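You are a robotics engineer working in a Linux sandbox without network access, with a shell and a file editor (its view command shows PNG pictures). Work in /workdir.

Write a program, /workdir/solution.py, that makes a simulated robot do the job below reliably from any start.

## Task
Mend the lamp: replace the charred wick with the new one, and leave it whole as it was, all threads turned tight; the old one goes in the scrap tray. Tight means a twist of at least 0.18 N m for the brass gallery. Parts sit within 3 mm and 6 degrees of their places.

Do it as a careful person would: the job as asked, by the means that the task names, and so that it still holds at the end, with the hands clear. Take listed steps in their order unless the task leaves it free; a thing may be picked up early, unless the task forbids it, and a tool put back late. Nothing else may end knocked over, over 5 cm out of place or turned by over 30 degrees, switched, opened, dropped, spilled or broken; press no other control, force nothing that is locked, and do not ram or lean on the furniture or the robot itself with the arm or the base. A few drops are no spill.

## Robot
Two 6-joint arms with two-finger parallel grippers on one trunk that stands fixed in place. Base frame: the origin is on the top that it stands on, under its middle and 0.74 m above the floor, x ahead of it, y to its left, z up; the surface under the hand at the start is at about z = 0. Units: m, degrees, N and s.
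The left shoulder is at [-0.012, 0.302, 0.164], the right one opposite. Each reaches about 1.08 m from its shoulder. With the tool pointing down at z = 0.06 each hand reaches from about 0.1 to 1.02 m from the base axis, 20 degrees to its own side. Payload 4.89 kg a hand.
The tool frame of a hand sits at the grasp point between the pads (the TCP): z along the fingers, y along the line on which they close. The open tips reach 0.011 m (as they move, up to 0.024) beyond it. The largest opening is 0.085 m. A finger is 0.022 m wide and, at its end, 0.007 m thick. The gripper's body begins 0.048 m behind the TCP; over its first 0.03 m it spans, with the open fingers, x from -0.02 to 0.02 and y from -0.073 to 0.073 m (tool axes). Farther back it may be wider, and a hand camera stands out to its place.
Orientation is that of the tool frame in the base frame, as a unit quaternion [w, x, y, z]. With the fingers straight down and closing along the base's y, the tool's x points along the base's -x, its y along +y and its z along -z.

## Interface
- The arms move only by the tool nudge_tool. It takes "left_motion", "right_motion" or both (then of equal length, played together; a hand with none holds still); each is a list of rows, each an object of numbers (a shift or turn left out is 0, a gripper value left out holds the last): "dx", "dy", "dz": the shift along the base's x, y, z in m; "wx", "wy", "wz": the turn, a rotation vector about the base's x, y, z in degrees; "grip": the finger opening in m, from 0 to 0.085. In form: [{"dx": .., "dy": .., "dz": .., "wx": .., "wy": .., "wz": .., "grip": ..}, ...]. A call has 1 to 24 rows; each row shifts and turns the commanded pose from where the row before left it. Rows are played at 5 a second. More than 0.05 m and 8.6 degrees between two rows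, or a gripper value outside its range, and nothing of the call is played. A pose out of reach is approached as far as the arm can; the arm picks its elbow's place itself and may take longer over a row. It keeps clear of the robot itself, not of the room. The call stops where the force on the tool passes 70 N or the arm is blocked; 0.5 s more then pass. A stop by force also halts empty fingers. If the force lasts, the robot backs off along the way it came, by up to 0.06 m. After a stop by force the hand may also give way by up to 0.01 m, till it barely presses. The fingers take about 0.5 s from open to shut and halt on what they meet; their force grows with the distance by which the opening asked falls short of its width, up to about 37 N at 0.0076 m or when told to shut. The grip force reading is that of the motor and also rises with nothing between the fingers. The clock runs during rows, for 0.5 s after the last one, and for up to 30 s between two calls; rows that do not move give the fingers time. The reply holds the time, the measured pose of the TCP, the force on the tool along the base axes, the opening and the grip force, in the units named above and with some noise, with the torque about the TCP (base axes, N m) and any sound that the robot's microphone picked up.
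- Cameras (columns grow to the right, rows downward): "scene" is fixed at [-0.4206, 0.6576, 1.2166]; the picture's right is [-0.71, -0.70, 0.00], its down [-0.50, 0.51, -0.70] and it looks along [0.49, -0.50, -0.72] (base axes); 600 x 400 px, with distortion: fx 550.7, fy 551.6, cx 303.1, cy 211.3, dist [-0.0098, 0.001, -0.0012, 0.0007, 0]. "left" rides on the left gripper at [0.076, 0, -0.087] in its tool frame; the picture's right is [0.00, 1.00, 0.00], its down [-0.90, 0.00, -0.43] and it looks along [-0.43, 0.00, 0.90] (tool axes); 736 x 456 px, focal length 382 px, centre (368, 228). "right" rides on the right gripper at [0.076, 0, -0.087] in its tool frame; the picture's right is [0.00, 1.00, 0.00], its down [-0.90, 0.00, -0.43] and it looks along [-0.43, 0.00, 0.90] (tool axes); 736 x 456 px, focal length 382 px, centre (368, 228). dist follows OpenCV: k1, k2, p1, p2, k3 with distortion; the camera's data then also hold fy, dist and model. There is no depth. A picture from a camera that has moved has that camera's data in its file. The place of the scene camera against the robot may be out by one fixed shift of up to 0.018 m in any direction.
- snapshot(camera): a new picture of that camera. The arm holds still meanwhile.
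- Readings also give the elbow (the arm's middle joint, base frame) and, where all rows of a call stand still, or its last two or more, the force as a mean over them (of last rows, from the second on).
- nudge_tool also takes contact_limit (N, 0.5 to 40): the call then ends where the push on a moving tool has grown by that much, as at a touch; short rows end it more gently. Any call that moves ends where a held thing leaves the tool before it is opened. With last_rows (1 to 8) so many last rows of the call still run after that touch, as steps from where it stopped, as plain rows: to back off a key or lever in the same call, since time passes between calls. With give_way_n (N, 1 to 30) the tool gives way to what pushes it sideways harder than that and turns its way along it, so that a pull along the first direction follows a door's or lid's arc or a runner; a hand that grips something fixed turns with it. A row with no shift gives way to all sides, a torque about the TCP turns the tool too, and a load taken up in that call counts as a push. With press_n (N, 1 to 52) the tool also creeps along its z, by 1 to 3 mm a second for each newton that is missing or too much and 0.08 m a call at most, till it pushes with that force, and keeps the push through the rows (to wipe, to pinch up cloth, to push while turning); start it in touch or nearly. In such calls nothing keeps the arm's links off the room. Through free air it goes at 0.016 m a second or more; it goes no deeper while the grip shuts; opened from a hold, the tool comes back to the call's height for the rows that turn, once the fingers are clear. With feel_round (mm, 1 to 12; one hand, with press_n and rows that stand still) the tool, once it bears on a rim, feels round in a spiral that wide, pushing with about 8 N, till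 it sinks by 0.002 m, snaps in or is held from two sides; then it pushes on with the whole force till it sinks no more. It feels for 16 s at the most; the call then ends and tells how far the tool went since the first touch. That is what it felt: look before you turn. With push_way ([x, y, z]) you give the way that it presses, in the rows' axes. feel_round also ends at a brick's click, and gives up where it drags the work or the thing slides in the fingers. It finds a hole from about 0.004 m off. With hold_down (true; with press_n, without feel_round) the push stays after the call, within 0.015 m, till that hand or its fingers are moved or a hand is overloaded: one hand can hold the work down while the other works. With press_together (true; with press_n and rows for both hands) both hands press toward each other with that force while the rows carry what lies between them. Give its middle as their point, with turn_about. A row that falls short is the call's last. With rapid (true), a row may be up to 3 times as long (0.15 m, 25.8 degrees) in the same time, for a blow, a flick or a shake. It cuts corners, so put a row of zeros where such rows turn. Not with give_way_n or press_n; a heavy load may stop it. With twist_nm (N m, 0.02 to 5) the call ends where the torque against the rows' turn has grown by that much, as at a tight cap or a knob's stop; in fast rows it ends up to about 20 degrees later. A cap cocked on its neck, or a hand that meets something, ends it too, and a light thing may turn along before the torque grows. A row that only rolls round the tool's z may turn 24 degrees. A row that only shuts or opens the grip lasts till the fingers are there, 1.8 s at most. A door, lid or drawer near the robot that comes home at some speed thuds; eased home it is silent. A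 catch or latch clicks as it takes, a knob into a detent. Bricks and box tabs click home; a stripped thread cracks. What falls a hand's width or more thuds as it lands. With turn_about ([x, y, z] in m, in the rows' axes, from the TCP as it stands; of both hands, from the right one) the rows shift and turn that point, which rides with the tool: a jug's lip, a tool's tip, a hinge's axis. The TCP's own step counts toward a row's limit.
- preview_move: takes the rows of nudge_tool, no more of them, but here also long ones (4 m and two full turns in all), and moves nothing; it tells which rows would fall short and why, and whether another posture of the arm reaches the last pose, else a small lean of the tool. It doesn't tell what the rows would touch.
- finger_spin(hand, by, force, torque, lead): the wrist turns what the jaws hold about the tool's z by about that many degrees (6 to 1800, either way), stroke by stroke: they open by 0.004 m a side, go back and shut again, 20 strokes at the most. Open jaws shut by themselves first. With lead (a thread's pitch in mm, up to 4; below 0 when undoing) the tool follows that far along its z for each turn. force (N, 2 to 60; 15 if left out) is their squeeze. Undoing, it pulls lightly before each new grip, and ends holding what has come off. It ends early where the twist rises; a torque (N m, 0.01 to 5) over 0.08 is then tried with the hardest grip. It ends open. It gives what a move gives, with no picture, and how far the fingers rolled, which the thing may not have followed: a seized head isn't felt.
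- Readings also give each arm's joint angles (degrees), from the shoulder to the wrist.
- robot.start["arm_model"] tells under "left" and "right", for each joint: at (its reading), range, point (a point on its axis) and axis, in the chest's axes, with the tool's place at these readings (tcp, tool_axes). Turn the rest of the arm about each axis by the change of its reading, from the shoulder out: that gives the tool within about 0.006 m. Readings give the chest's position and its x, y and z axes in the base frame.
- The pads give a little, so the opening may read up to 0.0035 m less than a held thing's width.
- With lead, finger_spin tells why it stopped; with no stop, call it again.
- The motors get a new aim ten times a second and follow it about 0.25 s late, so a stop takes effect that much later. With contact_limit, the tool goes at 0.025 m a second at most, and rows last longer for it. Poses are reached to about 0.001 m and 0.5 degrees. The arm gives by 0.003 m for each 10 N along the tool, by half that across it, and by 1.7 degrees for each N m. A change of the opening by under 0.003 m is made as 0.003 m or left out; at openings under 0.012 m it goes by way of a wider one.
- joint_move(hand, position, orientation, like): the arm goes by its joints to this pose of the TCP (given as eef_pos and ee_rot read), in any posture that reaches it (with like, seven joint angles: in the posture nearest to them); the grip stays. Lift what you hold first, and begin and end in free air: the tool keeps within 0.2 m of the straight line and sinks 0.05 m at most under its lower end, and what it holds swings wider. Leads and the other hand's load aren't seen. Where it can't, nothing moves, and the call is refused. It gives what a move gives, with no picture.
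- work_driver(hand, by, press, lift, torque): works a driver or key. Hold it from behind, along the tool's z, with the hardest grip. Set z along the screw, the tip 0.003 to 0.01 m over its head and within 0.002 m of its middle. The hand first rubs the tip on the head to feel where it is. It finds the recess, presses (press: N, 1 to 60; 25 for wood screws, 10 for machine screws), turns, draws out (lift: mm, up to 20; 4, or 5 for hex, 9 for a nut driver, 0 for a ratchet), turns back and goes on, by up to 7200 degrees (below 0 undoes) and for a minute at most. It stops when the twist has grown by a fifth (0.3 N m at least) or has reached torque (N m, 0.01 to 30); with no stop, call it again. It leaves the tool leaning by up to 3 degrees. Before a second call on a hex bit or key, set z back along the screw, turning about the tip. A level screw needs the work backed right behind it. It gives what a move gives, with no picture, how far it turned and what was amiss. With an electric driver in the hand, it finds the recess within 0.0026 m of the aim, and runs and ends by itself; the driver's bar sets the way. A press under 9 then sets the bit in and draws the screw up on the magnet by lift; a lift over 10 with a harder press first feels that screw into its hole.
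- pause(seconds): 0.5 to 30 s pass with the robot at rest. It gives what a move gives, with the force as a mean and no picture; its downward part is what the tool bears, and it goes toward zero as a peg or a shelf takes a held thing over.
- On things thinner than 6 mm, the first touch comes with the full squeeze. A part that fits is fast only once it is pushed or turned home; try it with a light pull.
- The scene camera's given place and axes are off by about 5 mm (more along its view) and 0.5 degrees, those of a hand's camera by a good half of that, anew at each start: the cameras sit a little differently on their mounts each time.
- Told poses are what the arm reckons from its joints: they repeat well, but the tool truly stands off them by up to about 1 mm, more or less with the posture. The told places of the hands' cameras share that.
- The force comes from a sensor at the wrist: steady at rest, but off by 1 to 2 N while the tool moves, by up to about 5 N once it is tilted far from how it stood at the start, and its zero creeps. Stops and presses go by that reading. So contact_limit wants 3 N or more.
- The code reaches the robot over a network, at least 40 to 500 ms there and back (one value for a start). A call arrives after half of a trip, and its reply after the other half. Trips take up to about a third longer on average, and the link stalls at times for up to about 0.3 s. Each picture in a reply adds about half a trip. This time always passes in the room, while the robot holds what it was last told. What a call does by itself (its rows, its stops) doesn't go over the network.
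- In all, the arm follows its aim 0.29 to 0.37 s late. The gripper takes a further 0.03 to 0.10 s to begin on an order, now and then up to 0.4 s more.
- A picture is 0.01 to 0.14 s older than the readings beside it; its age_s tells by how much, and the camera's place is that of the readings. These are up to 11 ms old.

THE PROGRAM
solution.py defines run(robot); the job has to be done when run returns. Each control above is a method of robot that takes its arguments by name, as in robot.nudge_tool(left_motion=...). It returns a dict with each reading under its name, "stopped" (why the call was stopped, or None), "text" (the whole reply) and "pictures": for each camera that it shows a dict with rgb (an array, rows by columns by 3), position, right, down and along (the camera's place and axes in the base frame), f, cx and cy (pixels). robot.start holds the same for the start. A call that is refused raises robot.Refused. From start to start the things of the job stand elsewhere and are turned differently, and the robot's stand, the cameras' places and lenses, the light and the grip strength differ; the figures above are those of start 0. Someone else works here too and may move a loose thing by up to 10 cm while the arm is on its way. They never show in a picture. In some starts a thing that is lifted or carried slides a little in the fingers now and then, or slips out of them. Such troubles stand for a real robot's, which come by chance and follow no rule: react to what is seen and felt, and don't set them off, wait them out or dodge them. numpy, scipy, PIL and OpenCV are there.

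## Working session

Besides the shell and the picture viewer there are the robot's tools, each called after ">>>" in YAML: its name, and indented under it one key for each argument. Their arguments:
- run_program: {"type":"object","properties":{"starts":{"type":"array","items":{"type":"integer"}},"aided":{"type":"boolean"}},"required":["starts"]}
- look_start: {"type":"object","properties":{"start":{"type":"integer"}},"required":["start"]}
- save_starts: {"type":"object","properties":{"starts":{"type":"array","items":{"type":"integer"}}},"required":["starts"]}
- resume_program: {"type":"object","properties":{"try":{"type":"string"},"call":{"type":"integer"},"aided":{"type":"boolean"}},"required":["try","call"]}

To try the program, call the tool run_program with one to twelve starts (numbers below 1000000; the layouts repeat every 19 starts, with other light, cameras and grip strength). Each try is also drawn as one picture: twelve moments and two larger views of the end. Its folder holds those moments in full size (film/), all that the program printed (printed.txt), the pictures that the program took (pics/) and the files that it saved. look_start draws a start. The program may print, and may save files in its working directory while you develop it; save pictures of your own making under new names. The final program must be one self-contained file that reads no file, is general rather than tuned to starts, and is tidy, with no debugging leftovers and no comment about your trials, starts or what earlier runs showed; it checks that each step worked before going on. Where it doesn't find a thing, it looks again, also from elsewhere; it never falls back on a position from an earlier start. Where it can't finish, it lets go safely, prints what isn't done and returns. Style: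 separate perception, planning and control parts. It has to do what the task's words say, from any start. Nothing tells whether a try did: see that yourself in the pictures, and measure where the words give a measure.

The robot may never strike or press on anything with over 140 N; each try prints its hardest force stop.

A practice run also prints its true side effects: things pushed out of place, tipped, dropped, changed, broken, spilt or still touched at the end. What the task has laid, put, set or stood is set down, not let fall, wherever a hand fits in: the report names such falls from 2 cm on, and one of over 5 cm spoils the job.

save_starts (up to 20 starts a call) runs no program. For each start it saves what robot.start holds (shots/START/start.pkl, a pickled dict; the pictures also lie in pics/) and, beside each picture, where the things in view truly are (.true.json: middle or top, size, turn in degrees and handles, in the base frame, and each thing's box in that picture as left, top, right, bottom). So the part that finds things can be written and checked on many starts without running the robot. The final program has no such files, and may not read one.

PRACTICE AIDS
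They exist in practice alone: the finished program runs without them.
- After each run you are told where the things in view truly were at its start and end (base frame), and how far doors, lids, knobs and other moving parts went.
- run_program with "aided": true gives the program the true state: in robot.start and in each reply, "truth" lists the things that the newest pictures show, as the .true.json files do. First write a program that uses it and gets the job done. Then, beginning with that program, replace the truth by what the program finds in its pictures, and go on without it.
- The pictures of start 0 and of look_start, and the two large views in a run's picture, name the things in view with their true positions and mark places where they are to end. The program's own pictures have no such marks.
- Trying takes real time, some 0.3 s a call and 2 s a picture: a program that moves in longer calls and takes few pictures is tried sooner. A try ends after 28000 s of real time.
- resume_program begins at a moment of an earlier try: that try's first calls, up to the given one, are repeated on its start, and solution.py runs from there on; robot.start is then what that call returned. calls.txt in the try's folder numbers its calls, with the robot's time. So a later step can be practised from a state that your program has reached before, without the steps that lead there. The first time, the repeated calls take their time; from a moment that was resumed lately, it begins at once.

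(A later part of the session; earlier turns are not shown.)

```bash
cd /workdir; cat src/c_percep.py
```

```text
# ---------------------------------------------------------------------------
# Perception
# ---------------------------------------------------------------------------

MOUNT_DOUBT = 0.012  # how far a hand's camera may be from its told place
STANDING_SLACK = (0.003, 0.003, 0.0005, 0, 0)
FREE_SLACK = (0.002, 0.002, 0.002, 0.04, 0.04)


class View:
    """A picture with its camera, and what is drawn from it: edges and colours."""

    def __init__(self, picture, mount=np.zeros(6), table_colour=None):
        self.rgb = picture["rgb"]
        self.told_axes = np.array([picture[k] for k in ("right", "down", "along")], float)
        self.told_eye = np.array(picture["position"], float)
        self.focal = float(picture["f"])
        self.centre = np.array([picture["cx"], picture["cy"]], float) - 0.5
        self.mount_at(mount)
        self.open = np.ones(self.rgb.shape[:2], np.uint8)
        self.open[[0, -1]] = self.open[:, [0, -1]] = 0
        light = cv2.GaussianBlur(np.log(self.rgb.astype(np.float32) + 20.0), (0, 0), 0.7)
        self.slopes = [cv2.Scharr(light, cv2.CV_32F, *order, scale=1 / 32) for order in ((1, 0), (0, 1))]
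        self.grain = self._grain()
        red, green, blue = cv2.split(np.log(cv2.GaussianBlur(self.rgb.astype(np.float32), (0, 0), 1.0) + 4.0))
        colours = np.dstack([red - blue, green - (red + blue) / 2, (red + green + blue) / 3])
        self.table_colour = self._table_colour(colours) if table_colour is None else table_colour
        self.colours = colours - self.table_colour
        self.bare = (self.colours[..., 0] < 0.17) & (np.abs(self.colours[..., 1]) < 0.06)

    def _grain(self):
        """For each pixel the doubled angle of the edge there, of length one if it is clear."""
        x, y = self.slopes
        parts = np.dstack([(x * x - y * y).sum(2), (2 * x * y).sum(2), (x * x + y * y).sum(2)])
        parts /= parts[..., 2:] + 6.0 * np.percentile(parts[::4, ::4, 2], 35) + 1e-6
        return cv2.GaussianBlur(parts[..., :2], (0, 0), 1.0)

    def _table_colour(self, colours):
        """The colour of the blue table top, which fills much of an overview."""
        pixels = colours[self.open > 0]
        pixels = pixels[pixels[:, 1] < 0.15]
        return np.median(pixels[pixels[:, 0] < np.percentile(pixels[:, 0], 8) + 0.15], axis=0)

    def behind(self, bodies):
        """This view without what the bodies hide; each is given by points that span it."""
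        view = copy.copy(self)
        view.open = self.open.copy()
        for points in bodies:
            cv2.fillConvexPoly(view.open, cv2.convexHull(self.project(points).astype(np.int32)), 0)
        return view

    def mount_at(self, mount):
        """Corrects the told camera by a shift and a turn, both in its own axes."""
        self.mount = mount
        self.eye = self.told_eye + mount[:3] @ self.told_axes
        self.axes = turn(mount[3:]) @ self.told_axes

    def project(self, points):
        local = (points - self.eye) @ self.axes.T
        return local[..., :2] / np.maximum(local[..., 2:], 1e-3) * self.focal + self.centre

    def index(self, pixels):
        """Rows and columns of the nearest pixels; those outside fall on the border."""
        rows, columns = self.open.shape
        return (np.clip(pixels[..., 1] + 0.5, 0, rows - 1).astype(int),
                np.clip(pixels[..., 0] + 0.5, 0, columns - 1).astype(int))

    def on_level(self, pixel, height):
        """Where the ray of a pixel meets a level plane."""
        ray = np.r_[(pixel - self.centre) / self.focal, 1.0] @ self.axes
        return self.eye + ray * (height - self.eye[2]) / min(ray[2], -1e-3)

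    def outline(self, shape, pose, pixels_apart=2.5):
        """The shape's edges in this picture: points in its own frame, and pixel normals."""
        frame = tipped(pose.axis)
        spacing = pixels_apart * np.linalg.norm(self.eye - pose.at(shape.height / 2)) / self.focal
        points, directions = shape.edges((self.eye - pose.foot) @ frame, spacing)
        world = pose.foot + points @ frame.T
        along = unit(self.project(world + 1e-4 * directions @ frame.T) - self.project(world) + 1e-9)
        return points, np.c_[-along[:, 1], along[:, 0]]

    def nearest_edges(self, pixels, normals, reach):
        """Per pixel the best edge along its normal: how far off it is, and how clear."""
        steps = np.arange(-reach - 0.25, reach + 0.3, 0.25)
        line = (pixels[:, None] + normals[:, None] * steps[:, None]).astype(np.float32)
        x, y = (cv2.remap(s, line[..., 0], line[..., 1], cv2.INTER_CUBIC) for s in self.slopes)
        nx, ny = normals[:, 0, None, None], normals[:, 1, None, None]
        across, along = np.linalg.norm(x * nx + y * ny, axis=2), np.linalg.norm(y * nx - x * ny, axis=2)
        peak = (across[:, 1:-1] >= across[:, :-2]) & (across[:, 1:-1] > across[:, 2:])
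        merit = np.sqrt(across[:, 1:-1]) * peak * np.exp(-0.5 * (steps[1:-1] / reach) ** 2)
        each, best = np.arange(len(pixels)), merit.argmax(axis=1) + 1
        low, top, high = (across[each, best + k] for k in (-1, 0, 1))
        off = steps[best] + 0.125 * np.clip((high - low) / (2 * top - low - high + 1e-9), -1, 1)
        clear = (top ** 2 - along[each, best] ** 2) / (top ** 2 + along[each, best] ** 2 + 0.012 ** 2)
        return off, np.maximum(clear, 0) * (merit.max(axis=1) > 0) * self.open[self.index(pixels)]


def adjust(shape, views, pose, slack, mount_slack=None, reaches=(3.0, 2.0, 1.5, 1.5)):
    """Fits the shape's pose to the edges in the pictures, and the camera's mount if asked.

    slack holds how far each of the five values of Pose.moved may be off. Returns
    the pose and the share of the shape's edges that the pictures bear out.
    """
    slack = np.r_[slack, [] if mount_slack is None else mount_slack]
    free = np.flatnonzero(slack)
    change = np.zeros(len(slack))
    mount = views[0].mount

    def pixels(values, outlines):
        moved = pose.moved(values)
        for view in views if mount_slack is not None else ():
            view.mount_at(mount + values[5:])
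        frame = tipped(moved.axis)
        return [view.project(moved.foot + points @ frame.T) for view, (points, _) in zip(views, outlines)]

    for reach in reaches:
        outlines = [view.outline(shape, pose.moved(change)) for view in views]
        normals = np.vstack([n for _, n in outlines])
        here = pixels(change, outlines)
        off, clear = np.hstack([view.nearest_edges(p, n, reach) for view, p, (_, n) in zip(views, here, outlines)])
        slopes = np.column_stack([
            ((np.vstack(pixels(change + 0.01 * slack[k] * np.eye(len(slack))[k], outlines))
              - np.vstack(here)) * normals).sum(axis=1) * 100 for k in free])
        step = np.zeros(len(free))
        for _ in range(6):
            weight = 0.3 * clear ** 2 / (1 + ((off - slopes @ step) / (0.35 * reach)) ** 2) ** 2
            step = np.linalg.solve(slopes.T @ (slopes * weight[:, None]) + np.eye(len(free)),
                                   slopes.T @ (weight * off) - change[free] / slack[free])
        change[free] += step * slack[free]
    shown = np.hstack([view.open[view.index(p)] for view, p in zip(views, pixels(change, outlines))])
    borne_out = (clear > 0.6) & (np.abs(off - slopes @ step) < 1.0)
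    return pose.moved(change), borne_out.sum() / max(shown.sum(), 0.6 * len(shown), 1)


def edge_scores(view, shape, pose, shifts):
    """How well the shape's edges lie on the picture's, for each shift of the pose."""
    points, normals = view.outline(shape, pose.moved(np.r_[shifts.mean(axis=0), 0, 0]))
    keep = slice(None, None, 1 + len(points) // 160)
    world = (pose.foot + points[keep] @ tipped(pose.axis).T).astype(np.float32)
    nx, ny = normals[keep].T
    where = view.index(view.project(world + shifts[:, None].astype(np.float32)))
    found, shown = view.grain[where], view.open[where]
    agreement = (found[..., 0] * (nx * nx - ny * ny) + found[..., 1] * (2 * nx * ny)) * shown
    return agreement.sum(axis=1) / np.maximum(shown.sum(axis=1), 0.6 * len(world) + 1)


def search(view, shape, pose, radius):
    """The level shifts of the pose, up to radius, that fit the picture best, as (score, pose)."""
    step = 2.0 * np.linalg.norm(view.eye - pose.at(shape.height)) / view.focal
    ticks = step * np.arange(-int(radius / step), int(radius / step) + 1)
    scores = np.zeros((len(ticks), len(ticks)), np.float32)
    blocks = np.array_split(np.arange(len(ticks)), 1 + len(ticks) // 40)
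    for rows in blocks:
        for columns in blocks:
            x, y = np.meshgrid(ticks[rows], ticks[columns], indexing="ij")
            shifts = np.c_[x.ravel(), y.ravel(), np.zeros(x.size)]
            scores[np.ix_(rows, columns)] = edge_scores(view, shape, pose, shifts).reshape(x.shape)
    peaks = np.argwhere(scores == cv2.dilate(scores, np.ones((5, 5), np.uint8)))
    peaks = peaks[np.argsort(-scores[tuple(peaks.T)])]
    return [(scores[i, j], pose.moved(np.array([ticks[i], ticks[j], 0, 0, 0]))) for i, j in peaks[:3]]


def candidates(view, shape, guesses, radius, slack, count=3):
    """The likeliest poses round the guesses, refined, as (pose, share of edges borne out); the best first."""
    peaks = sorted((peak for guess in guesses for peak in search(view, shape, guess, radius)), key=lambda p: -p[0])
    return sorted((adjust(shape, [view], pose, slack) for _, pose in peaks[:count]), key=lambda fit: -fit[1])


def upright(view, shape, place, radius, doubt):
    """The pose and share of a thing standing near the place, for a camera up to doubt nearer or farther than told."""
    guesses = [standing(level(place, height)) for height in np.arange(-doubt, doubt + 0.001, 0.004)]
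    return candidates(view, shape, guesses, radius, (0.003, 0.003, 0.0005 + doubt / 5, 0, 0))[0]


def calibrate(views, shape, guess):
    """The hand camera's true mount, from pictures of one thing taken all round it."""
    seen = [upright(view, shape, guess.foot, 0.015, MOUNT_DOUBT)[0].foot for view in views]
    rows = np.vstack([np.c_[np.eye(3)[:, :2], -view.told_axes.T] for view in views])
    solution = np.linalg.lstsq(rows, np.hstack(seen), rcond=None)[0]
    for view in views:
        view.mount_at(view.mount + np.r_[solution[2:], 0, 0, 0])
    pose, share = adjust(shape, views, standing(level(solution)), (0.002, 0.002, 0, 0, 0),
                         (0.003, 0.003, 0.003, 0.4, 0.4, 0.4), (4.0, 3.0, 2.0, 1.5, 1.5))
    return views[0].mount, pose, share


def in_fingers(view, tool, shape, held):
    """How a thing sits between the fingers, in the tool's frame, and the share of edges borne out.

    held is how it sat before. Its weight may have drawn it straight down; a knock may also have
    shifted it sideways between the flat pads, or swung it about the closing line.
    """
    def best_shift(pose, shifts):
        scores = edge_scores(view, shape, pose, shifts)
        return scores.max(), Pose(pose.foot + shifts[scores.argmax()], pose.axis)

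    before = tool.to_base(held)
    drops = np.arange(-0.006, shape.height / 2, 0.0005)[:, None] * -UP
    drawn = adjust(shape, [view], best_shift(before, drops)[1], (0.0005, 0.0005, 0.002, 0.015, 0.015))
    shifts = np.vstack([drops[::2] + x * tool.rotation[:, 0] for x in np.arange(-0.008, 0.0081, 0.0005)])
    pads = tool.backed(-0.012).position
    swings = [turn(angle * tool.rotation[:, 1]) for angle in range(-20, 21, 5)]
    guesses = [best_shift(Pose(pads + swing @ (before.foot - pads), swing @ before.axis), shifts) for swing in swings]
    knocked = adjust(shape, [view], max(guesses, key=lambda guess: guess[0])[1], FREE_SLACK)
    pose, share = knocked if knocked[1] > drawn[1] + 0.2 else drawn
    return tool.to_tool(pose), share


def in_lamp(view, part, lamp):
    """The pose of the lamp's topmost part, in its seat or askew on it; None if it is not there."""
    seat = standing(level(lamp.foot, part.seat))
    rises = np.arange(0, 0.0141, 0.0005)[:, None] * UP
    risen = standing(seat.foot + rises[edge_scores(view, part.shape, seat, rises).argmax()])
    fits = [adjust(part.shape, [view], pose, (0.0007, 0.0007, 0.001, 0.02, 0.02)) for pose in (seat, risen)]
    fits.append(candidates(view, part.shape, [standing(seat.foot + 0.004 * UP)], 0.012, FREE_SLACK)[0])
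    pose, share = fits[np.argmax([fit[1] - handicap for fit, handicap in zip(fits, (0.0, 0.05, 0.15))])]
    too_warm = colour_of(view, part.shape, pose)[0] > part.colours[1][0] + 0.25  # the brass below shows instead
    return pose if share > part.plain and not too_warm else None


def colour_of(view, shape, pose):
    """The middling colour of what the shape covers in the picture."""
    points, _ = view.outline(shape, pose)
    inside = view.project(pose.foot + points @ tipped(pose.axis).T)
    where = view.index(inside + 0.15 * (inside.mean(axis=0) - inside))
    return np.median(view.colours[where], axis=0)


def sightings(view, part):
    """Rough places on the table of patches that have the part's colour and about its size."""
    low, high = part.colours
    patches = ((view.colours > low) & (view.colours < high)).all(axis=2) & (view.open > 0)
    patches = cv2.morphologyEx(patches.astype(np.uint8), cv2.MORPH_CLOSE, np.ones((3, 3), np.uint8))
    _, _, boxes, middles = cv2.connectedComponentsWithStats(patches)
    size = np.hypot(2 * part.shape.radius, part.shape.height)
    places = []
    for box, middle in zip(boxes[1:], middles[1:]):
        place = view.on_level(middle, part.shape.height / 2)
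        scale = (place - view.eye) @ view.axes[2] / view.focal
        if box[4] * scale ** 2 > 0.06 * size ** 2 and 0.35 * size < box[2:4].max() * scale < 1.7 * size:
            places.append(level(place))
    return places


def stands_out(view, shape, pose, radius):
    """The pose, shifted by up to radius, that best fills a patch on bare table, as (score up to 1, pose)."""
    middle = pose.at(shape.height / 2)
    pixel, scale = view.project(middle), view.focal / max((middle - view.eye) @ view.axes[2], 0.1)
    rings = np.clip(view.project(shape.rings(pose)) - pixel, -400, 400)
    border, reach = int(0.004 * scale) + 1, int(radius * scale)
    half = int(np.abs(rings).max()) + border + 1
    inside = np.zeros((2 * half + 1, 2 * half + 1), np.float32)
    for pair in zip(rings, rings[1:]):
        cv2.fillConvexPoly(inside, cv2.convexHull(np.round(np.vstack(pair) + half).astype(np.int32)), 1)
    around = cv2.dilate(inside, None, iterations=border) - inside
    covered = view.open * (np.float32(0.5) - view.bare)
    window = cv2.getRectSubPix(covered, (2 * (half + reach) + 1,) * 2, tuple(pixel))
    scores = cv2.matchTemplate(window, inside / inside.sum() - around / around.sum(), cv2.TM_CCORR)
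    _, best, _, where = cv2.minMaxLoc(scores)
    return best, Pose(pose.foot + view.on_level(pixel + where - reach, middle[2]) - middle, pose.axis)


def recognise(view, part, guesses, radius):
    """The part resting as in one of the guesses and within radius of it, as (pose, share); or None."""
    lying = abs(guesses[0].axis[2]) < 0.999
    low, high = np.array(part.colours)[:, :2]
    for pose, share in candidates(view, part.shape, guesses, radius, FREE_SLACK if lying else STANDING_SLACK):
        hue = colour_of(view, part.shape, pose)[:2]
        clear = share > part.plain + 0.04 and (hue > low).all() and (hue < high).all()
        if clear or (tilt_of(pose.axis) > 30 and share > 0.3 and stands_out(view, part.shape, pose, 0.0)[0] > 0.6):
            return (band_at_foot(view, pose) if lying and part is NEW_WICK else pose), share
    return None


def band_at_foot(view, pose):
    """The pose of a lying wick, turned round if need be so that its brass band is at its foot."""
    sides = [pose.at(height) + SLEEVE.radius * UP for height in (0.0036, SLEEVE.height - 0.0036)]
    foot, top = view.colours[view.index(view.project(np.array(sides)))][:, 0]
    return pose if foot > top else Pose(pose.at(SLEEVE.height), -pose.axis)


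def standing_fits(view, part, near, floor_under):
    """Every (pose, share) of the part standing upright: wherever its colour shows, and widely round near."""
    areas = [(place, 0.03) for place in sightings(view, part)] + ([] if near is None else [(near, 0.15)])
    return filter(None, [recognise(view, part, [standing(floor_under(place))], radius) for place, radius in areas])


def fallen_fits(view, part, tray):
    """Every (pose, share) of the part lying or upturned, on the bare table or in the tray."""
    def poses(place, tilt, step):
        return [part.shape.resting(place, tilt, yaw) for yaw in (range(0, 360, step) if tilt < 180 else [0])]

    fits, shape, beside = [], part.shape, view.behind([tray.box(TRAY_HEIGHT, 0.004)])
    for place, tilt in product(sightings(beside, part), part.fallen):
        ranked = sorted((stands_out(beside, shape, pose, 0.02) for pose in poses(place, tilt, 4)), key=lambda f: -f[0])
        if ranked[0][0] > 0.5:
            fits.append(recognise(beside, part, [pose for _, pose in ranked[:6]], 0.005))
    tray_shows = view.open[view.index(view.project(tray.middle))]
    for tilt in part.fallen if tray_shows and shape.height < 0.05 else ():
        fit = recognise(view, part, poses(tray.middle + TRAY_FLOOR * UP, tilt, 8), 0.055)
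        fits += [fit] if fit and tray.contains(fit[0].at(shape.height / 2), -0.008) else []
    return filter(None, fits)


@dataclass
class Rectangle:
    """A footprint on the table; its length lies along yaw."""
    middle: np.ndarray
    yaw: float
    size: tuple

    def local(self, points):
        return (points - self.middle) @ turn(self.yaw * UP)

    def contains(self, point, margin=0.0):
        return (np.abs(self.local(point)[:2]) < np.divide(self.size, 2) + margin).all()

    def point(self, along, across):
        return self.middle + along * heading(self.yaw) + across * heading(self.yaw + 90)

    def box(self, height, margin):
        """The corners of a box of this height on the footprint, with a margin all round."""
        along, across = np.divide(self.size, 2) + margin
        corners = product((-along, along), (-across, across), (0.0, height))
        return np.array([self.point(a, b) + z * UP for a, b, z in corners])


class TableMap:
    """A level plane seen from above: 1 where bare table showed through it, -1 where not, 0 unseen."""
    CELL = 0.005

    def __init__(self, views, height=0.0):
        x, y = np.meshgrid(np.arange(-0.2, 0.85, self.CELL), np.arange(-0.9, 0.9, self.CELL), indexing="ij")
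        self.points = np.dstack([x, y, np.zeros_like(x)])
        self.cells = np.zeros(x.shape, np.float32)
        for view in views:
            where = view.index(view.project(self.points + height * UP))
            shown = view.open[where] > 0
            self.cells[shown & (self.cells == 0)] = -1
            self.cells[shown & view.bare[where]] = 1
        self.far_edge = x[(self.cells > 0).sum(axis=1) > 40].max(initial=0.0)

    def still_bare(self, view, place, radius):
        """Whether a new picture shows nothing on the table round the place; notes it if it does."""
        disc = np.linalg.norm(self.points - place, axis=2) < radius
        covered = cv2.erode(view.open, np.ones((15, 15), np.uint8)) & ~view.bare
        bare = covered[view.index(view.project(self.points[disc]))].sum() * self.CELL ** 2 < 0.0001
        if not bare:
            self.cells[disc] = -1
        return bare

    def find_rectangle(self, size, yaws, allowed, open_side=False):
        """The covered rectangle with bare table round it, and how clear it is (2 at best).

        With open_side, the long side to the left of yaw need not border on bare table.
        """
        half = int(np.hypot(*size) / 2 / self.CELL) + 4
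        ticks = self.CELL * np.arange(-half, half + 1)
        grid = np.dstack(np.meshgrid(ticks, ticks, [0.0], indexing="ij"))[:, :, :3]
        best = (None, -np.inf)
        for yaw in yaws:
            local = grid @ turn(yaw * UP)
            beyond = (np.abs(local[..., :2]) - np.divide(size, 2)).max(axis=2)
            counted = local[..., 1] < (0.0 if open_side else np.inf)
            inside, outside = (beyond < 0) & (beyond > -0.03) & counted, (beyond > 0) & (beyond < 0.02) & counted
            scores = cv2.filter2D(self.cells, -1, outside / outside.sum() - inside / inside.sum())
            cell = np.unravel_index(np.where(allowed, scores, -np.inf).argmax(), scores.shape)
            if scores[cell] > best[1]:
                best = (Rectangle(self.points[cell], yaw, size), scores[cell])
        return best
```

```bash
cd /workdir; cat src/d_plan.py
```

```text
# ---------------------------------------------------------------------------
# Planning
# ---------------------------------------------------------------------------

def chain(start, end, radius, count):
    """Spheres, as rows of x, y, z and radius, along a line."""
    return np.c_[np.linspace(start, end, count), np.full(count, radius)]


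def sphere_gaps(points, spheres):
    """For each point its distance from the nearest of the spheres."""
    return (np.linalg.norm(points[:, None] - spheres[:, :3], axis=2) - spheres[:, 3]).min(axis=1, initial=np.inf)


def finger_tip(opening):
    """How far the finger tips reach beyond the grasp point."""
    return np.interp(opening, [0.024, 0.054, 0.07, 0.085], [0.0245, 0.0206, 0.017, 0.011])


def hand_spheres(tool, opening):
    """Spheres that cover the fingers, the gripper's body and the camera."""
    tip, gap = finger_tip(opening), opening / 2
    half = [(x, gap + 0.005, tip - back, 0.006) for x in (-0.006, 0.006) for back in (0.006, 0.016, 0.028)]
    half += [(0, gap + 0.014, tip - 0.045, 0.017), (0, 0.026 + 0.6 * gap, -0.045, 0.021),
             (0, 0.045, -0.068, 0.021), (0.08, 0.02, -0.102, 0.026)]
    body = [(0, 0, -0.068, 0.021), (0, 0, -0.112, 0.04), (0, 0, -0.15, 0.045), (0, 0, -0.195, 0.045),
            (0.045, 0, -0.125, 0.025)]
    spheres = np.vstack([half, np.array(half) * [1, -1, 1, 1], body])
    return np.c_[tool.position + spheres[:, :3] @ tool.rotation.T, spheres[:, 3]]


def finger_screens(tool, opening):
    """For each finger the corners of a body that covers it in the hand camera's picture."""
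    tip, gap = finger_tip(opening) + 0.002, opening / 2
    pad = [(x, y, z) for x in (-0.012, 0.012) for y in (gap - 0.001, gap + 0.009) for z in (tip, tip - 0.04)]
    link = [(x, y, z) for x in (-0.02, 0.02) for y, z in
            ((gap + 0.003, tip - 0.035), (gap + 0.026, tip - 0.035), (0.075, -0.055), (gap + 0.003, -0.055))]
    return [tool.position + np.array(corners) * [1, side, 1] @ tool.rotation.T
            for corners in (pad, link) for side in (-1, 1)]


def pad_screens(tool, opening):
    """Only the near halves of the pads, which is all that hides a thing between them."""
    tip, gap = finger_tip(opening) + 0.001, opening / 2
    pad = [(x, y, z) for x in (0.004, 0.012) for y in (gap - 0.0003, gap + 0.012) for z in (tip, tip - 0.038)]
    return [tool.position + np.array(pad) * [1, side, 1] @ tool.rotation.T for side in (-1, 1)]


class Linkage:
    """The geometry of one arm with its elbow up."""
    UPPER, FORE, ASIDE, KNUCKLE, WRIST = 0.425, 0.392, 0.134, 0.1, 0.242

    def __init__(self, start, side):
        self.shoulder = np.add(start["chest position"], start["arm_model"][side]["point"][0])
        self.hand = 1.0 if side == "right" else -1.0

    def plane(self, tool):
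        """The azimuth of the plane in which the arm bends."""
        wrist = level(tool.backed(self.WRIST).position - self.shoulder)
        return bearing(wrist) - self.hand * np.degrees(np.arcsin(min(1.0, self.ASIDE / np.linalg.norm(wrist))))

    def roll(self, tool):
        """The last joint's angle: nought with the camera on the shoulder's side."""
        upright = tipped(-tool.rotation[:, 2]).T @ tool.rotation
        return wrap(bearing(upright[:, 0]) - self.plane(tool) - 180.0)

    def posed(self, position, roll, back=UP):
        """The hand at this place and roll, with its back end pointing the given way."""
        plane = self.plane(Tool(position, tipped(back) @ facing(0.0)))
        return Tool(position, tipped(back) @ facing(plane + 180.0 + roll))

    def spheres(self, tool, opening):
        """Spheres that cover the arm from the shoulder to the finger tips."""
        ahead = heading(self.plane(tool))
        aside = self.hand * np.cross(UP, ahead)
        wrist = tool.backed(self.WRIST).position
        knuckle = wrist - self.KNUCKLE * unit(self.hand * np.cross(tool.rotation[:, 2], aside))
        reach = knuckle - self.ASIDE * aside - self.shoulder
        span = np.linalg.norm(reach)
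        cosine = (self.UPPER ** 2 + span ** 2 - self.FORE ** 2) / (2 * self.UPPER * span)
        rise = np.arctan2(reach[2], reach @ ahead) + np.arccos(np.clip(cosine, -1.0, 1.0))
        elbow = self.shoulder + self.UPPER * (np.cos(rise) * ahead + np.sin(rise) * UP)
        return np.vstack([chain(self.shoulder + 0.138 * aside, elbow + 0.138 * aside, 0.065, 8),
                          chain(elbow, self.shoulder + reach, 0.05, 9),
                          chain(self.shoulder + reach, knuckle, 0.05, 4), chain(knuckle, wrist, 0.055, 3),
                          hand_spheres(tool, opening)])

    def sweep(self, start, goal, step):
        """Poses from start to goal on an arc round the shoulder, one for each row."""
        def values(tool):
            offset = tool.position - self.shoulder
            return np.r_[bearing(offset), np.hypot(*offset[:2]), offset[2], self.roll(tool), -tool.rotation[:, 2]]
        first, last = values(start), values(goal)
        count = max(1, int(np.linalg.norm(goal.position - start.position) / step))
        while True:
            tools = [self.posed(self.shoulder + v[1] * heading(v[0]) + v[2] * UP, v[3], unit(v[4:]))
                     for v in np.linspace(first, last, count + 1)]
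            rows = np.array([difference(a, b) for a, b in zip(tools, tools[1:])])
            excess = max(np.linalg.norm(rows[:, :3], axis=1).max() / step,
                         np.linalg.norm(rows[:, 3:], axis=1).max() / 8.0)
            if excess <= 1.0:
                return tools[1:]
            count = int(count * excess) + 1


def difference(start, goal):
    """The shift and the turn that take one pose of the hand to another."""
    return np.r_[goal.position - start.position,
                 Rotation.from_matrix(goal.rotation @ start.rotation.T).as_rotvec(degrees=True)]


def straight(start, goal, step):
    """Poses from start to goal on a straight line, one for each row."""
    way = difference(start, goal)
    count = int(max(np.linalg.norm(way[:3]) / step, np.linalg.norm(way[3:]) / 8.0)) + 1
    return [Tool(start.position + way[:3] * k / count, turn(way[3:] * k / count) @ start.rotation)
            for k in range(1, count + 1)]


def arriving(tool):
    """The end of a way that leads to a pose in free air."""
    return [tool]


def entering(tool):
    """The end of a way that comes in along the fingers."""
    return [tool.backed(back) for back in (0.15, 0.11, 0.07, 0.03, 0.0)]


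def lowering(tool):
    """The end of a way that comes down from above."""
    return [tool.shifted(height * UP) for height in (0.1, 0.06, 0.03, 0.0)]


def likeness(one, other):
    """1 for equal poses of the hand, falling towards 0 as they differ."""
    way = difference(one, other)
    return float(np.exp(-np.sum((way / ([0.03] * 3 + [15.0, 15.0, 60.0])) ** 2)))


@dataclass
class Load:
    """A part in the fingers, with its pose in the tool's frame."""
    part: Part
    pose: Pose
    width: float

    @property
    def lean(self):
        """The angle between the part's axis and the fingers."""
        return tilt_of(-self.pose.axis)

    def setting(self, pose, near):
        """The pose of the hand that puts the part into this pose, turned least from the rotation near."""
        rotation = tipped(pose.axis, near @ self.pose.axis) @ near
        return Tool(pose.foot - rotation @ self.pose.foot, rotation)


def grasp_of(part, pose, azimuth, lean=0.0, sunk=0.008):
    """The pose of the hand that takes the part; a leaning hand reaches across its axis by sunk."""
    rotation = tipped(pose.axis) @ facing(azimuth, lean)
    fingers, tip = rotation[:, 2], finger_tip(part.width)
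    across = fingers - (fingers @ pose.axis) * pose.axis
    tips = pose.at(part.hold - tip + 0.009 * np.linalg.norm(across)) + sunk * across
    return Tool(tips - tip * fingers, rotation)


def grasps(part, pose):
    """The ways of taking a loose part, as (cost, tool); the cheap ones let the hand stand it upright."""
    tilt, yaw = tilt_of(pose.axis), bearing(pose.axis)
    if tilt < 30:
        return [(abs(lean) / 12, grasp_of(part, pose, azimuth, lean))
                for azimuth in range(0, 360, 15) for lean in (0, 12, -12, 24, -24, 36)]
    if tilt > 150:
        foot_up = standing(pose.at(part.shape.height) + 0.006 * UP)
        return [(abs(lean - 20) / 12, grasp_of(part, foot_up, azimuth, lean, 0.002))
                for azimuth in range(0, 360, 15) for lean in (20, -20)]
    options = [(max(lean, tilt - lean) / 20 + 3 * (lean > 70) - 200 * sunk,
                grasp_of(part, pose, yaw + 90 + 90 * side, side * lean, sunk))
               for side in (1, -1) for lean in range(25, 126, 10) for sunk in (0.008, 0.006, 0.004, 0.002)]
    return [(cost, tool) for cost, tool in options if tilt_of(-tool.rotation[:, 2]) < 62
            and tool.backed(-finger_tip(part.width)).position[2] - 0.011 * abs(tool.rotation[2, 0]) > 0.002]


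class World:
    """What is known to stand where, and the room that this leaves for the working arm."""
    MAST = np.vstack([chain((0.01, 0, 0.1), (-0.15, 0, 0.72), 0.025, 16),
                      chain((-0.06, 0, 0.085), (0.055, 0, 0.085), 0.035, 5), [[0, 0, 0.02, 0.055]]])

    def __init__(self, linkage):
        self.linkage = linkage
        self.lamp = self.tray = self.leaflet = self.table = None
        self.fitted = [OLD_WICK, GALLERY, THIMBLE, CHIMNEY, SHADE]
        self.loose = {}
        self.other_arm = np.zeros((0, 4))

    @property
    def lamp_shape(self):
        return lamp_with(*self.fitted)

    def forget(self, part):
        self.loose.pop(part, None)
        self.fitted = [other for other in self.fitted if other is not part]

    def is_seated(self, part, pose):
        return np.linalg.norm(pose.foot - level(self.lamp.foot, part.seat)) < 0.0027 and tilt_of(pose.axis) < 5

    def floor_under(self, point):
        return level(point, TRAY_FLOOR if self.tray.contains(point) else 0.0)

    def neighbours(self, part):
        """The parked parts that stand close to this loose one, the nearest first."""
        middle = self.loose[part].at(part.shape.height / 2)[None]
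        gaps = {other: other.shape.distance(pose, middle)[0] for other, pose in self.loose.items()}
        return [other for other in sorted(gaps, key=gaps.get) if other not in (part, OLD_WICK) and gaps[other] < 0.12]

    def bodies(self, apart_from):
        """For each tall thing but this part, points that span it."""
        bodies = [part.shape.hull(pose, 0.002) for part, pose in self.loose.items() if part is not apart_from]
        if self.leaflet is not None:
            cut = [(-LEAFLET_SIZE[1] / 2, 0.0), (LEAFLET_SIZE[1] / 2, 0.0), LEAFLET_TOP]
            bodies.append(np.array([self.leaflet.point(end * LEAFLET_SIZE[0], across) + height * UP
                                    for end in (-0.5, 0.5) for across, height in cut]))
        return bodies + [self.lamp_shape.hull(self.lamp, 0.002)]

    def gaps(self, spheres, apart_from=()):
        """For each sphere its distance from the nearest thing."""
        points = spheres[:, :3]
        gaps = [sphere_gaps(points, self.MAST), sphere_gaps(points, self.other_arm)]
        gaps += [part.shape.distance(pose, points) for part, pose in self.loose.items() if part not in apart_from]
        if self.lamp is not None and FONT not in apart_from:
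            gaps.append(self.lamp_shape.distance(self.lamp, points))
        if self.table is not None:
            gaps.append(self.table.far_edge - points[:, 0])
        if self.tray is not None:
            beyond = (np.abs(self.tray.local(points)[:, :2]) - np.divide(TRAY_SIZE, 2)).max(axis=1)
            gaps.append(np.hypot(beyond, np.maximum(points[:, 2] - TRAY_HEIGHT, 0)))
        if self.leaflet is not None:
            along, across, height = self.leaflet.local(points).T
            run, rise = unit(np.array([LEAFLET_TOP[0] + LEAFLET_SIZE[1] / 2, LEAFLET_TOP[1]]))
            face = run * height - rise * (across + LEAFLET_SIZE[1] / 2)
            cut = np.max([face, across - LEAFLET_SIZE[1] / 2, height - LEAFLET_TOP[1]], axis=0)
            gaps.append(np.hypot(np.maximum(cut, 0), np.maximum(np.abs(along) - LEAFLET_SIZE[0] / 2, 0)) - 0.008)
        return np.min(gaps, axis=0) - spheres[:, 3]

    def clearance(self, tools, opening, load=None, apart_from=()):
        """The least room round the working arm in these poses."""
        spheres = np.vstack([self.linkage.spheres(tool, opening) for tool in tools])
        if (spheres[:, 2] - spheres[:, 3]).min() < 0.001:
            return -1.0
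        if load is not None:
            points = np.vstack([load.part.shape.hull(tool.to_base(load.pose)) for tool in tools])
            spheres = np.vstack([spheres, np.c_[points, np.zeros(len(points))]])
        return self.gaps(spheres, apart_from).min()

    def route(self, start, goal, opening, load, step):
        """Poses that lead up from start, over everything on the table and down to goal."""
        def depth(tool):
            spheres = hand_spheres(tool, opening)
            lowest = (spheres[:, 2] - spheres[:, 3]).min()
            if load is not None:
                lowest = min(lowest, load.part.shape.hull(tool.to_base(load.pose))[:, 2].min())
            return tool.position[2] - lowest

        over = max(CHIMNEY.shape.height, self.lamp_shape.height) + 0.03 + max(depth(start), depth(goal))
        best, most = None, -np.inf
        for height in max(over, start.position[2], goal.position[2]) + np.arange(0, 0.19, 0.03):
            first, last = (Tool(level(tool.position, height), tool.rotation) for tool in (start, goal))
            arc = self.linkage.sweep(first, last, step)
            room = self.clearance(arc[::2], opening, load)
            if room > most + 0.002:
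                best, most = straight(start, first, step) + [first] + arc + [last] + straight(last, goal, step), room
            if room > 0.015:
                break
        return best, most

    def roomy(self, options, approach, opening, load=None, apart_from=()):
        """Those of the (cost, tool) options that leave room for the approach; tight ones cost more."""
        kept = []
        for cost, tool in options:
            roll = abs(self.linkage.roll(tool))
            room = self.clearance(approach(tool), opening, load, apart_from) if roll < 150 else 0.0
            if room > 0.003:
                kept.append((cost + roll / 900 + max(0.0, 0.035 - room) / 0.012, tool))
        return kept

    def over_lamp(self, height, roll):
        return self.linkage.posed(level(self.lamp.foot, height), roll)

    def free_rolls(self, height, opening):
        """The ends of the widest range through which the hand can roll over the lamp."""
        runs = [[]]
        for roll in range(-150, 151, 15):
            if self.clearance([self.over_lamp(height, roll)], opening, apart_from=(FONT,)) > 0.005:
                runs[-1].append(roll)
            else:
                runs.append([])
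        widest = max(runs, key=len)
        if len(widest) < 7:
            raise Blocked("there is no room for the hand to turn over the lamp")
        return widest[0], widest[-1]

    def free_spots(self, part):
        """Places on bare table for setting the part down, the best first."""
        bare = cv2.distanceTransform((self.table.cells > 0).astype(np.uint8), cv2.DIST_L2, 5) * self.table.CELL
        spots = self.table.points[::3, ::3][bare[::3, ::3] > part.shape.radius + 0.03]
        from_shoulder = np.linalg.norm(level(self.linkage.shoulder) - spots, axis=1)
        spots = spots[(from_shoulder > 0.33) & (from_shoulder < 0.7) & (spots[:, 0] > 0.2)]
        room = np.min([self.gaps(np.c_[spots + height * UP, np.full(len(spots), radius)])
                       for height, radius in ((0.02, part.shape.radius), (0.11, 0.06), (0.2, 0.06))], axis=0)
        cost = np.linalg.norm(spots - level(self.lamp.foot), axis=1) - 8 * np.minimum(room, 0.11)
        return spots[np.argsort(cost)][:120:20]

    def settings(self, load, place, step):
        """Ways of putting the load down here, as (cost, tool).

        Upright is best. A cramped arm leaves it a little tipped, so that it rights itself, and
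        a part that is held crosswise may be laid down where it is easier to take.
        """
        part, options = load.part, []
        for near in map(facing, range(0, 360, step)):
            yaw = bearing(near @ load.pose.axis) if load.lean > 10 else bearing(place - self.linkage.shoulder)
            options.append((0.0, load.setting(standing(place), near)))
            if part.steady:
                options.append((2.0, load.setting(part.shape.resting(place, part.steady, yaw), near)))
            for tilt in part.fallen[:2] if load.lean > 45 else ():
                lying = part.shape.resting(place, tilt, yaw)
                again = [(3.0 + tilt / 18, grasp_of(part, lying, yaw + 180, tilt - 35, 0.0))]
                options += [(cost, load.setting(lying, near)) for cost, _ in self.roomy(again, entering, part.width)]
        return options
```

```bash
cd /workdir; cat src/e_ctrl.py src/z_debug.py
```

```text
# ---------------------------------------------------------------------------
# Control
# ---------------------------------------------------------------------------

class Arm:
    """One arm with its fingers and its camera."""
    STILL = np.zeros(6)
    WIDE = 0.085

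    def __init__(self, robot, side):
        self.robot, self.side, self.reply = robot, side, robot.start
        self.linkage = Linkage(robot.start, side)
        self.aim = self.tool  # the commanded pose, round which the measured one scatters
        self.mount, self.table_colour = np.zeros(6), None
        self.load = None

    def reading(self, name):
        return np.array(self.reply[f"{self.side}_{name}"], float)

    @property
    def tool(self):
        return Tool(self.reading("eef_pos"), Rotation.from_quat(np.roll(self.reading("ee_rot"), -1)).as_matrix())

    @property
    def opening(self):
        return float(self.reading("opening"))

    @property
    def carried(self):
        """The pose of the load in the base frame."""
        return self.tool.to_base(self.load.pose)

    @property
    def roll(self):
        return self.linkage.roll(self.tool)

    @property
    def torque(self):
        """The twist on the hand about the upright, anticlockwise from above."""
        return float(self.reading("ft_torque")[2])

    def _call(self, control, **arguments):
        try:
            return getattr(self.robot, control)(**arguments)
        except self.robot.Refused as refusal:
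            raise Trouble(f"the robot refused a call ({refusal})") from refusal

    def _motion(self, rows):
        keys = ("dx", "dy", "dz", "wx", "wy", "wz")
        return {f"{self.side}_motion": [dict(zip(keys, map(float, row))) for row in rows]}

    def _rows(self, tools):
        return [difference(a, b) for a, b in zip([self.aim] + tools, tools)]

    def play(self, rows, **options):
        """Plays rows of shifts and turns; returns whether they were stopped on the way."""
        rows = np.array(rows)
        rows[:, :3] = np.diff(rows[:, :3].cumsum(axis=0).round(4), axis=0, prepend=0)  # whole tenths of a millimetre
        for first in range(0, len(rows), 24):
            self.reply = self._call("nudge_tool", **self._motion(rows[first:first + 24]), **options)
            for row in rows[first:first + 24]:
                self.aim = Tool(self.aim.position + row[:3], turn(row[3:]) @ self.aim.rotation)
            stopped = self.reply["stopped"] or ""
            astray = "press_n" not in options and np.linalg.norm(self.aim.position - self.tool.position) > 0.012
            if stopped or astray:
                self.aim = self.tool
            if self.load and ("left the tool" in stopped or self.opening < self.load.width - 0.005):
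                name, self.load = self.load.part.name, None
                raise Trouble(f"the {name} slipped out of the fingers")
            if stopped:
                return True
            if astray:
                raise Trouble(f"the {self.side} hand did not get where it was sent")
        return False

    def can_follow(self, route, ends):
        sample = route[::-(1 + len(route) // 18)][::-1] + ends
        return "fall short" not in self._call("preview_move", **self._motion(self._rows(sample)))["text"]

    def follow(self, tools):
        """Moves through free air along these poses, and makes good what it misses the last one by."""
        for _ in range(3):
            if self.play(self._rows(tools) + [self.STILL]):
                break
            miss = difference(self.aim, self.tool)
            if np.linalg.norm(miss[:3]) < 0.0018 and np.linalg.norm(miss[3:]) < 1.5:
                self.aim = Tool(self.aim.position + 0.2 * miss[:3], turn(0.2 * miss[3:]) @ self.aim.rotation)
                return
            self.aim = self.tool
            tools = straight(self.aim, tools[-1], 0.01)
        raise Trouble(f"the {self.side} hand was held up on its way")

    def move(self, goal, step=0.025):
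        self.follow(straight(self.aim, goal, step))

    def slide(self, shift, step, limit=None):
        """Shifts the hand in a straight line; with a limit in newtons, returns whether it met that force."""
        start, way, count = self.aim, unit(shift), int(np.linalg.norm(shift) / step) + 1
        met = self.play([np.r_[shift / count, 0, 0, 0]] * count, **({} if limit is None else {"contact_limit": limit}))
        if met and "row's line" in self.reply["stopped"]:
            self.aim = start.shifted(way * (way @ (self.tool.position - start.position)))
        return met

    def twist(self, degrees, step, **options):
        """Rolls the hand about its fingers, anticlockwise from above; returns how far, and if it was stopped."""
        count, before = int(np.ceil(abs(degrees) / step)) or 1, self.roll
        rows = [np.r_[0, 0, 0, -self.aim.rotation[:, 2] * degrees / count]] * count
        met = self.play([self.STILL] * (3 if "press_n" in options else 0) + rows, **options)
        self.aim = Tool(level(self.aim.position, self.tool.position[2]), self.aim.rotation)
        return abs(self.roll - before), met

    def open_to(self, opening):
        self.reply = self._call("nudge_tool", **{f"{self.side}_motion": [{"grip": float(min(opening, self.WIDE))}]})

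    def grip(self, part, pose):
        """Shuts the fingers on the part that stands in this pose."""
        width = part.width_in(pose)
        self.open_to(width - 0.01 if width > 0.022 else 0.0)
        if abs(self.opening - width) > 0.0045:
            raise Trouble(f"the fingers did not shut on the {part.name}")
        held = self.tool.to_tool(pose)
        self.load = Load(part, Pose(held.foot * [1, 0, 1], unit(held.axis * [1, 0, 1])), self.opening)

    def let_go(self):
        self.load = None
        self.open_to(self.opening + 0.014)

    def look(self):
        """Takes a picture, measures the load in it, and returns the view of all the rest."""
        picture = self._call("snapshot", camera=self.side)["pictures"][self.side]
        view = View(picture, self.mount, self.table_colour)
        self.table_colour = view.table_colour
        bodies = finger_screens(self.tool, self.opening)
        if self.load:
            shape, between_pads = self.load.part.shape, view.behind(pad_screens(self.tool, self.opening))
            pose, share = in_fingers(between_pads, self.tool, shape, self.load.pose)
            if share > 0.3:
                self.load.pose = pose
            bodies.append(shape.hull(self.carried))
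        return view.behind(bodies)


class Mover:
    """Brings the working hand about without touching anything."""

    def __init__(self, arm, other, world):
        self.arm, self.other, self.world = arm, other, world

    def rest_other(self):
        """Folds the other arm upright and turns its bulk away from the work."""
        other, linkage = self.other, self.other.linkage
        rest = linkage.posed(level(linkage.shoulder, 0.68) + 0.26 * heading(130), -30.0)
        other.follow(linkage.sweep(other.aim, rest, 0.045))
        self.world.other_arm = linkage.spheres(rest, Arm.WIDE)

    def _way(self, ends, opening):
        """Poses that lead to the first of the ends, if the arm can follow them and go on through the rest."""
        arm, way = self.arm, difference(self.arm.aim, ends[0])
        if np.linalg.norm(way[:2]) < 0.02 and np.linalg.norm(way[3:]) < 20:
            route, room = straight(arm.aim, ends[0], 0.025), np.inf
        else:
            route, room = self.world.route(arm.aim, ends[0], opening, arm.load, 0.03 if arm.load else 0.045)
        return route if room > 0 and arm.can_follow(route, ends[1:]) else None

    def travel(self, goal):
        route = self._way([goal], self.arm.opening)
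        if route is None:
            raise Blocked("there is no clear way for the hand")
        self.arm.follow(route)

    def choose(self, options, approach, opening, apart_from=()):
        """The cheapest of the (cost, tool) options that the arm can reach, with a little to spare."""
        options = self.world.roomy(options, approach, opening, self.arm.load, apart_from)
        for _ in range(min(len(options), 50)):
            tool = options.pop(np.argmin([cost for cost, _ in options]))[1]
            if self._way(approach(tool) + [tool.shifted(-0.012 * UP)], opening):
                return tool
            options = [(cost + likeness(tool, other), other) for cost, other in options]
        raise Blocked("the hand cannot get there")

    def go_to_best(self, options, apart_from=()):
        self.travel(self.choose(options, arriving, self.arm.opening, apart_from))

    def go_over(self, place, height, apart_from=()):
        """Brings the hand upright over the place, or as near to that as there is room for."""
        self.go_to_best([(abs(roll - 60) / 120 + 20 * rise, self.arm.linkage.posed(level(place, height + rise), roll))
                         for roll in range(-120, 121, 30) for rise in (0.0, 0.08)], apart_from)

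    def withdraw(self):
        """Takes the hand up and away from the things."""
        self.go_over(self.arm.linkage.shoulder + 0.34 * heading(35), 0.42)

# ---- development only
import pickle, traceback, time as _time
np.set_printoptions(suppress=True,precision=2,linewidth=200)
class Spy:
    def __init__(s,robot):
        s.r=robot; s.start=robot.start; s.Refused=robot.Refused; s.log=[]; s.n=0; s.T={}; s.rel={}; s.last=robot.start; s.m=None; s.events=[]; s.troubles=[]
        s.note(robot.start,'start')
    def note(s,r,name):
        if 'right_eef_pos' in r: s.last=r
        tcp=np.array(s.last['right_eef_pos']); q=s.last['right_ee_rot']; R=Rotation.from_quat(list(q[1:])+[q[0]]).as_matrix()
        for t in r.get('truth') or []:
            if 'centre' not in t: continue
            n=t['name']; c=np.array(t['centre']); old=s.T.get(n); s.T[n]=t
            held=s.m and s.m.arm.load and s.m.arm.load.part.name.split()[-1] in n and (('wick' not in n) or s.m.arm.load.part.name==n)
            if held:
                rel=(c-tcp)@R
                if n in s.rel and (np.linalg.norm(rel-s.rel[n][0])>0.002 or abs(t['tilt']-s.rel[n][1])>2):
                    s.ev('SLIDE %s %s -> %s tilt %s at %s'%(n,s.rel[n][0]*1000,rel*1000,t['tilt'],tcp)); del s.rel[n]
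                s.rel.setdefault(n,(rel,t['tilt']))
            else:
                if old and (np.linalg.norm(c-old['centre'])>0.003 or abs(t['tilt']-old['tilt'])>3):
                    s.ev('MOVE %s %s -> %s tilt %s yaw %s->%s tcp %s'%(n,old['centre'],t['centre'],t['tilt'],old['yaw'],t['yaw'],tcp))
                s.rel.pop(n,None)
    def ev(s,x):
        x='#%d t=%.0f %s'%(s.n,s.last['time_s'],x); s.events.append(x); print('EVENT',x)
    def __getattr__(s,name):
        def call(**kw):
            r=getattr(s.r,name)(**kw); s.n+=1
            k={a:b for a,b in r.items() if a!='pictures'}
            if r.get('pictures'): k['pictures']={c:{a:b for a,b in p.items() if a!='rgb'} for c,p in r['pictures'].items()}
            s.log.append((name,kw,k)); s.note(r,name)
            if name=='nudge_tool' and 'right_motion' in kw:
                m=kw['right_motion']; tot=[sum(x.get(a,0) for x in m) for a in('dx','dy','dz','wz')]
                print('   #%d t=%.0f n=%d d=%s %s-> %s F %s Tz %s op %s %s %s %s'%(s.n,r['time_s'],len(m),np.array(tot)*[1000,1000,1000,1],{a:b for a,b in kw.items() if a!='right_motion'} or m[0].get('grip',''),np.array(r['right_eef_pos'])*1000,r['right_contact_force'],r['right_ft_torque'][2],r['right_opening'],r['right_grip_force'],(r['stopped'] or '')[:90],[ (a,r[a]) for a in r if 'sound' in a or 'reach' in a or 'heard' in a] or ''))
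            if name=='preview_move': print('   #%d preview'%s.n,r['text'][:150])
            return r
        return call
def _trace(cls,name,show=None):
    f=getattr(cls,name)
    def g(self,*a,**k):
        if not show: print('>>',name,*[getattr(x,'name',getattr(x,'__name__','')) for x in a])
        r=f(self,*a,**k)
        if show: show(self,r,*a)
        return r
    setattr(cls,name,g)
for _n in ('take','park','scrap','fit','back_off','review','give_up','unscrew','screw_tight'): _trace(Mender,_n)
for _n in ('survey','calibrate','locate','search'): _trace(Scout,_n)
_last={}
def _cand(*a,**k):
    r=_cand0(*a,**k); _last['q']=[round(float(f[1]),2) for f in r]; return r
_cand0=candidates; candidates=_cand
_trace(Scout,'find_lamp',lambda s,r,*a:print('  lamp',r,s.world.lamp and s.world.lamp.foot*1000,_last.get('q')))
_trace(Scout,'find_tray',lambda s,r,*a:print('  tray',r,s.world.tray))
_trace(Scout,'find_loose',lambda s,r,p,*a:print('  found',p.name,r,r and (s.world.loose[p].foot*1000,s.world.loose[p].axis)))
_trace(Scout,'is_in_place',lambda s,r,p:print('  inplace',p.name,r,s.world.loose[p].foot*1000,s.world.loose[p].axis,_last.get('q')))
_trace(Mover,'choose',lambda s,r,*a:print('  chose',r.position*1000,'roll %.0f lean %.0f'%(s.arm.linkage.roll(r),tilt_of(-r.rotation[:,2]))))
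_trace(Mender,'insert',lambda s,r,p,o:print('  INSERT',p.name,r,'%.1f'%((s.arm.carried.foot[2]-p.seat)*1000)) or r or _spy[-1].troubles.append('stuck '+p.name))
_if=in_fingers
def in_fingers(*a):
    r=_if(*a); print('  held',r[0].foot*1000,np.degrees(r[0].axis[:2]),'q %.2f'%r[1]); return r
_il=in_lamp
def in_lamp(v,p,l):
    r=_il(v,p,l); print('  top',p.name,r and ((r.foot-level(l.foot,p.seat))*1000,'%.1f'%tilt_of(r.axis))); return r
_cal=calibrate
def calibrate(*a):
    r=_cal(*a); print('  calib %.2f'%r[2]); return r
_ti=Trouble.__init__; _spy=[]
def _t2(self,*a):
    _ti(self,*a); print('TROUBLE',*a)
    if _spy: _spy[-1].troubles.append('#%d %s'%(_spy[-1].n,a[0]))
Trouble.__init__=_t2
_run=run
def run(robot):
    spy=Spy(robot); _spy.append(spy); init=Mender.__init__
    def i2(self,r): init(self,r); spy.m=self
    Mender.__init__=i2; t=_time.process_time()
    try: _run(spy)
    except Exception as e: spy.troubles.append(repr(e)); traceback.print_exc(file=__import__('sys').stdout)
    finally:
        pickle.dump(({a:b for a,b in robot.start.items() if a!='pictures'},spy.log),open('log.pkl','wb'))
        print('mount',spy.m.arm.mount*([1000]*3+[1]*3),'cpu %.0f'%(_time.process_time()-t)); print(' '*1500); print('EVENTS',len(spy.events),'TROUBLES',spy.troubles)
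```

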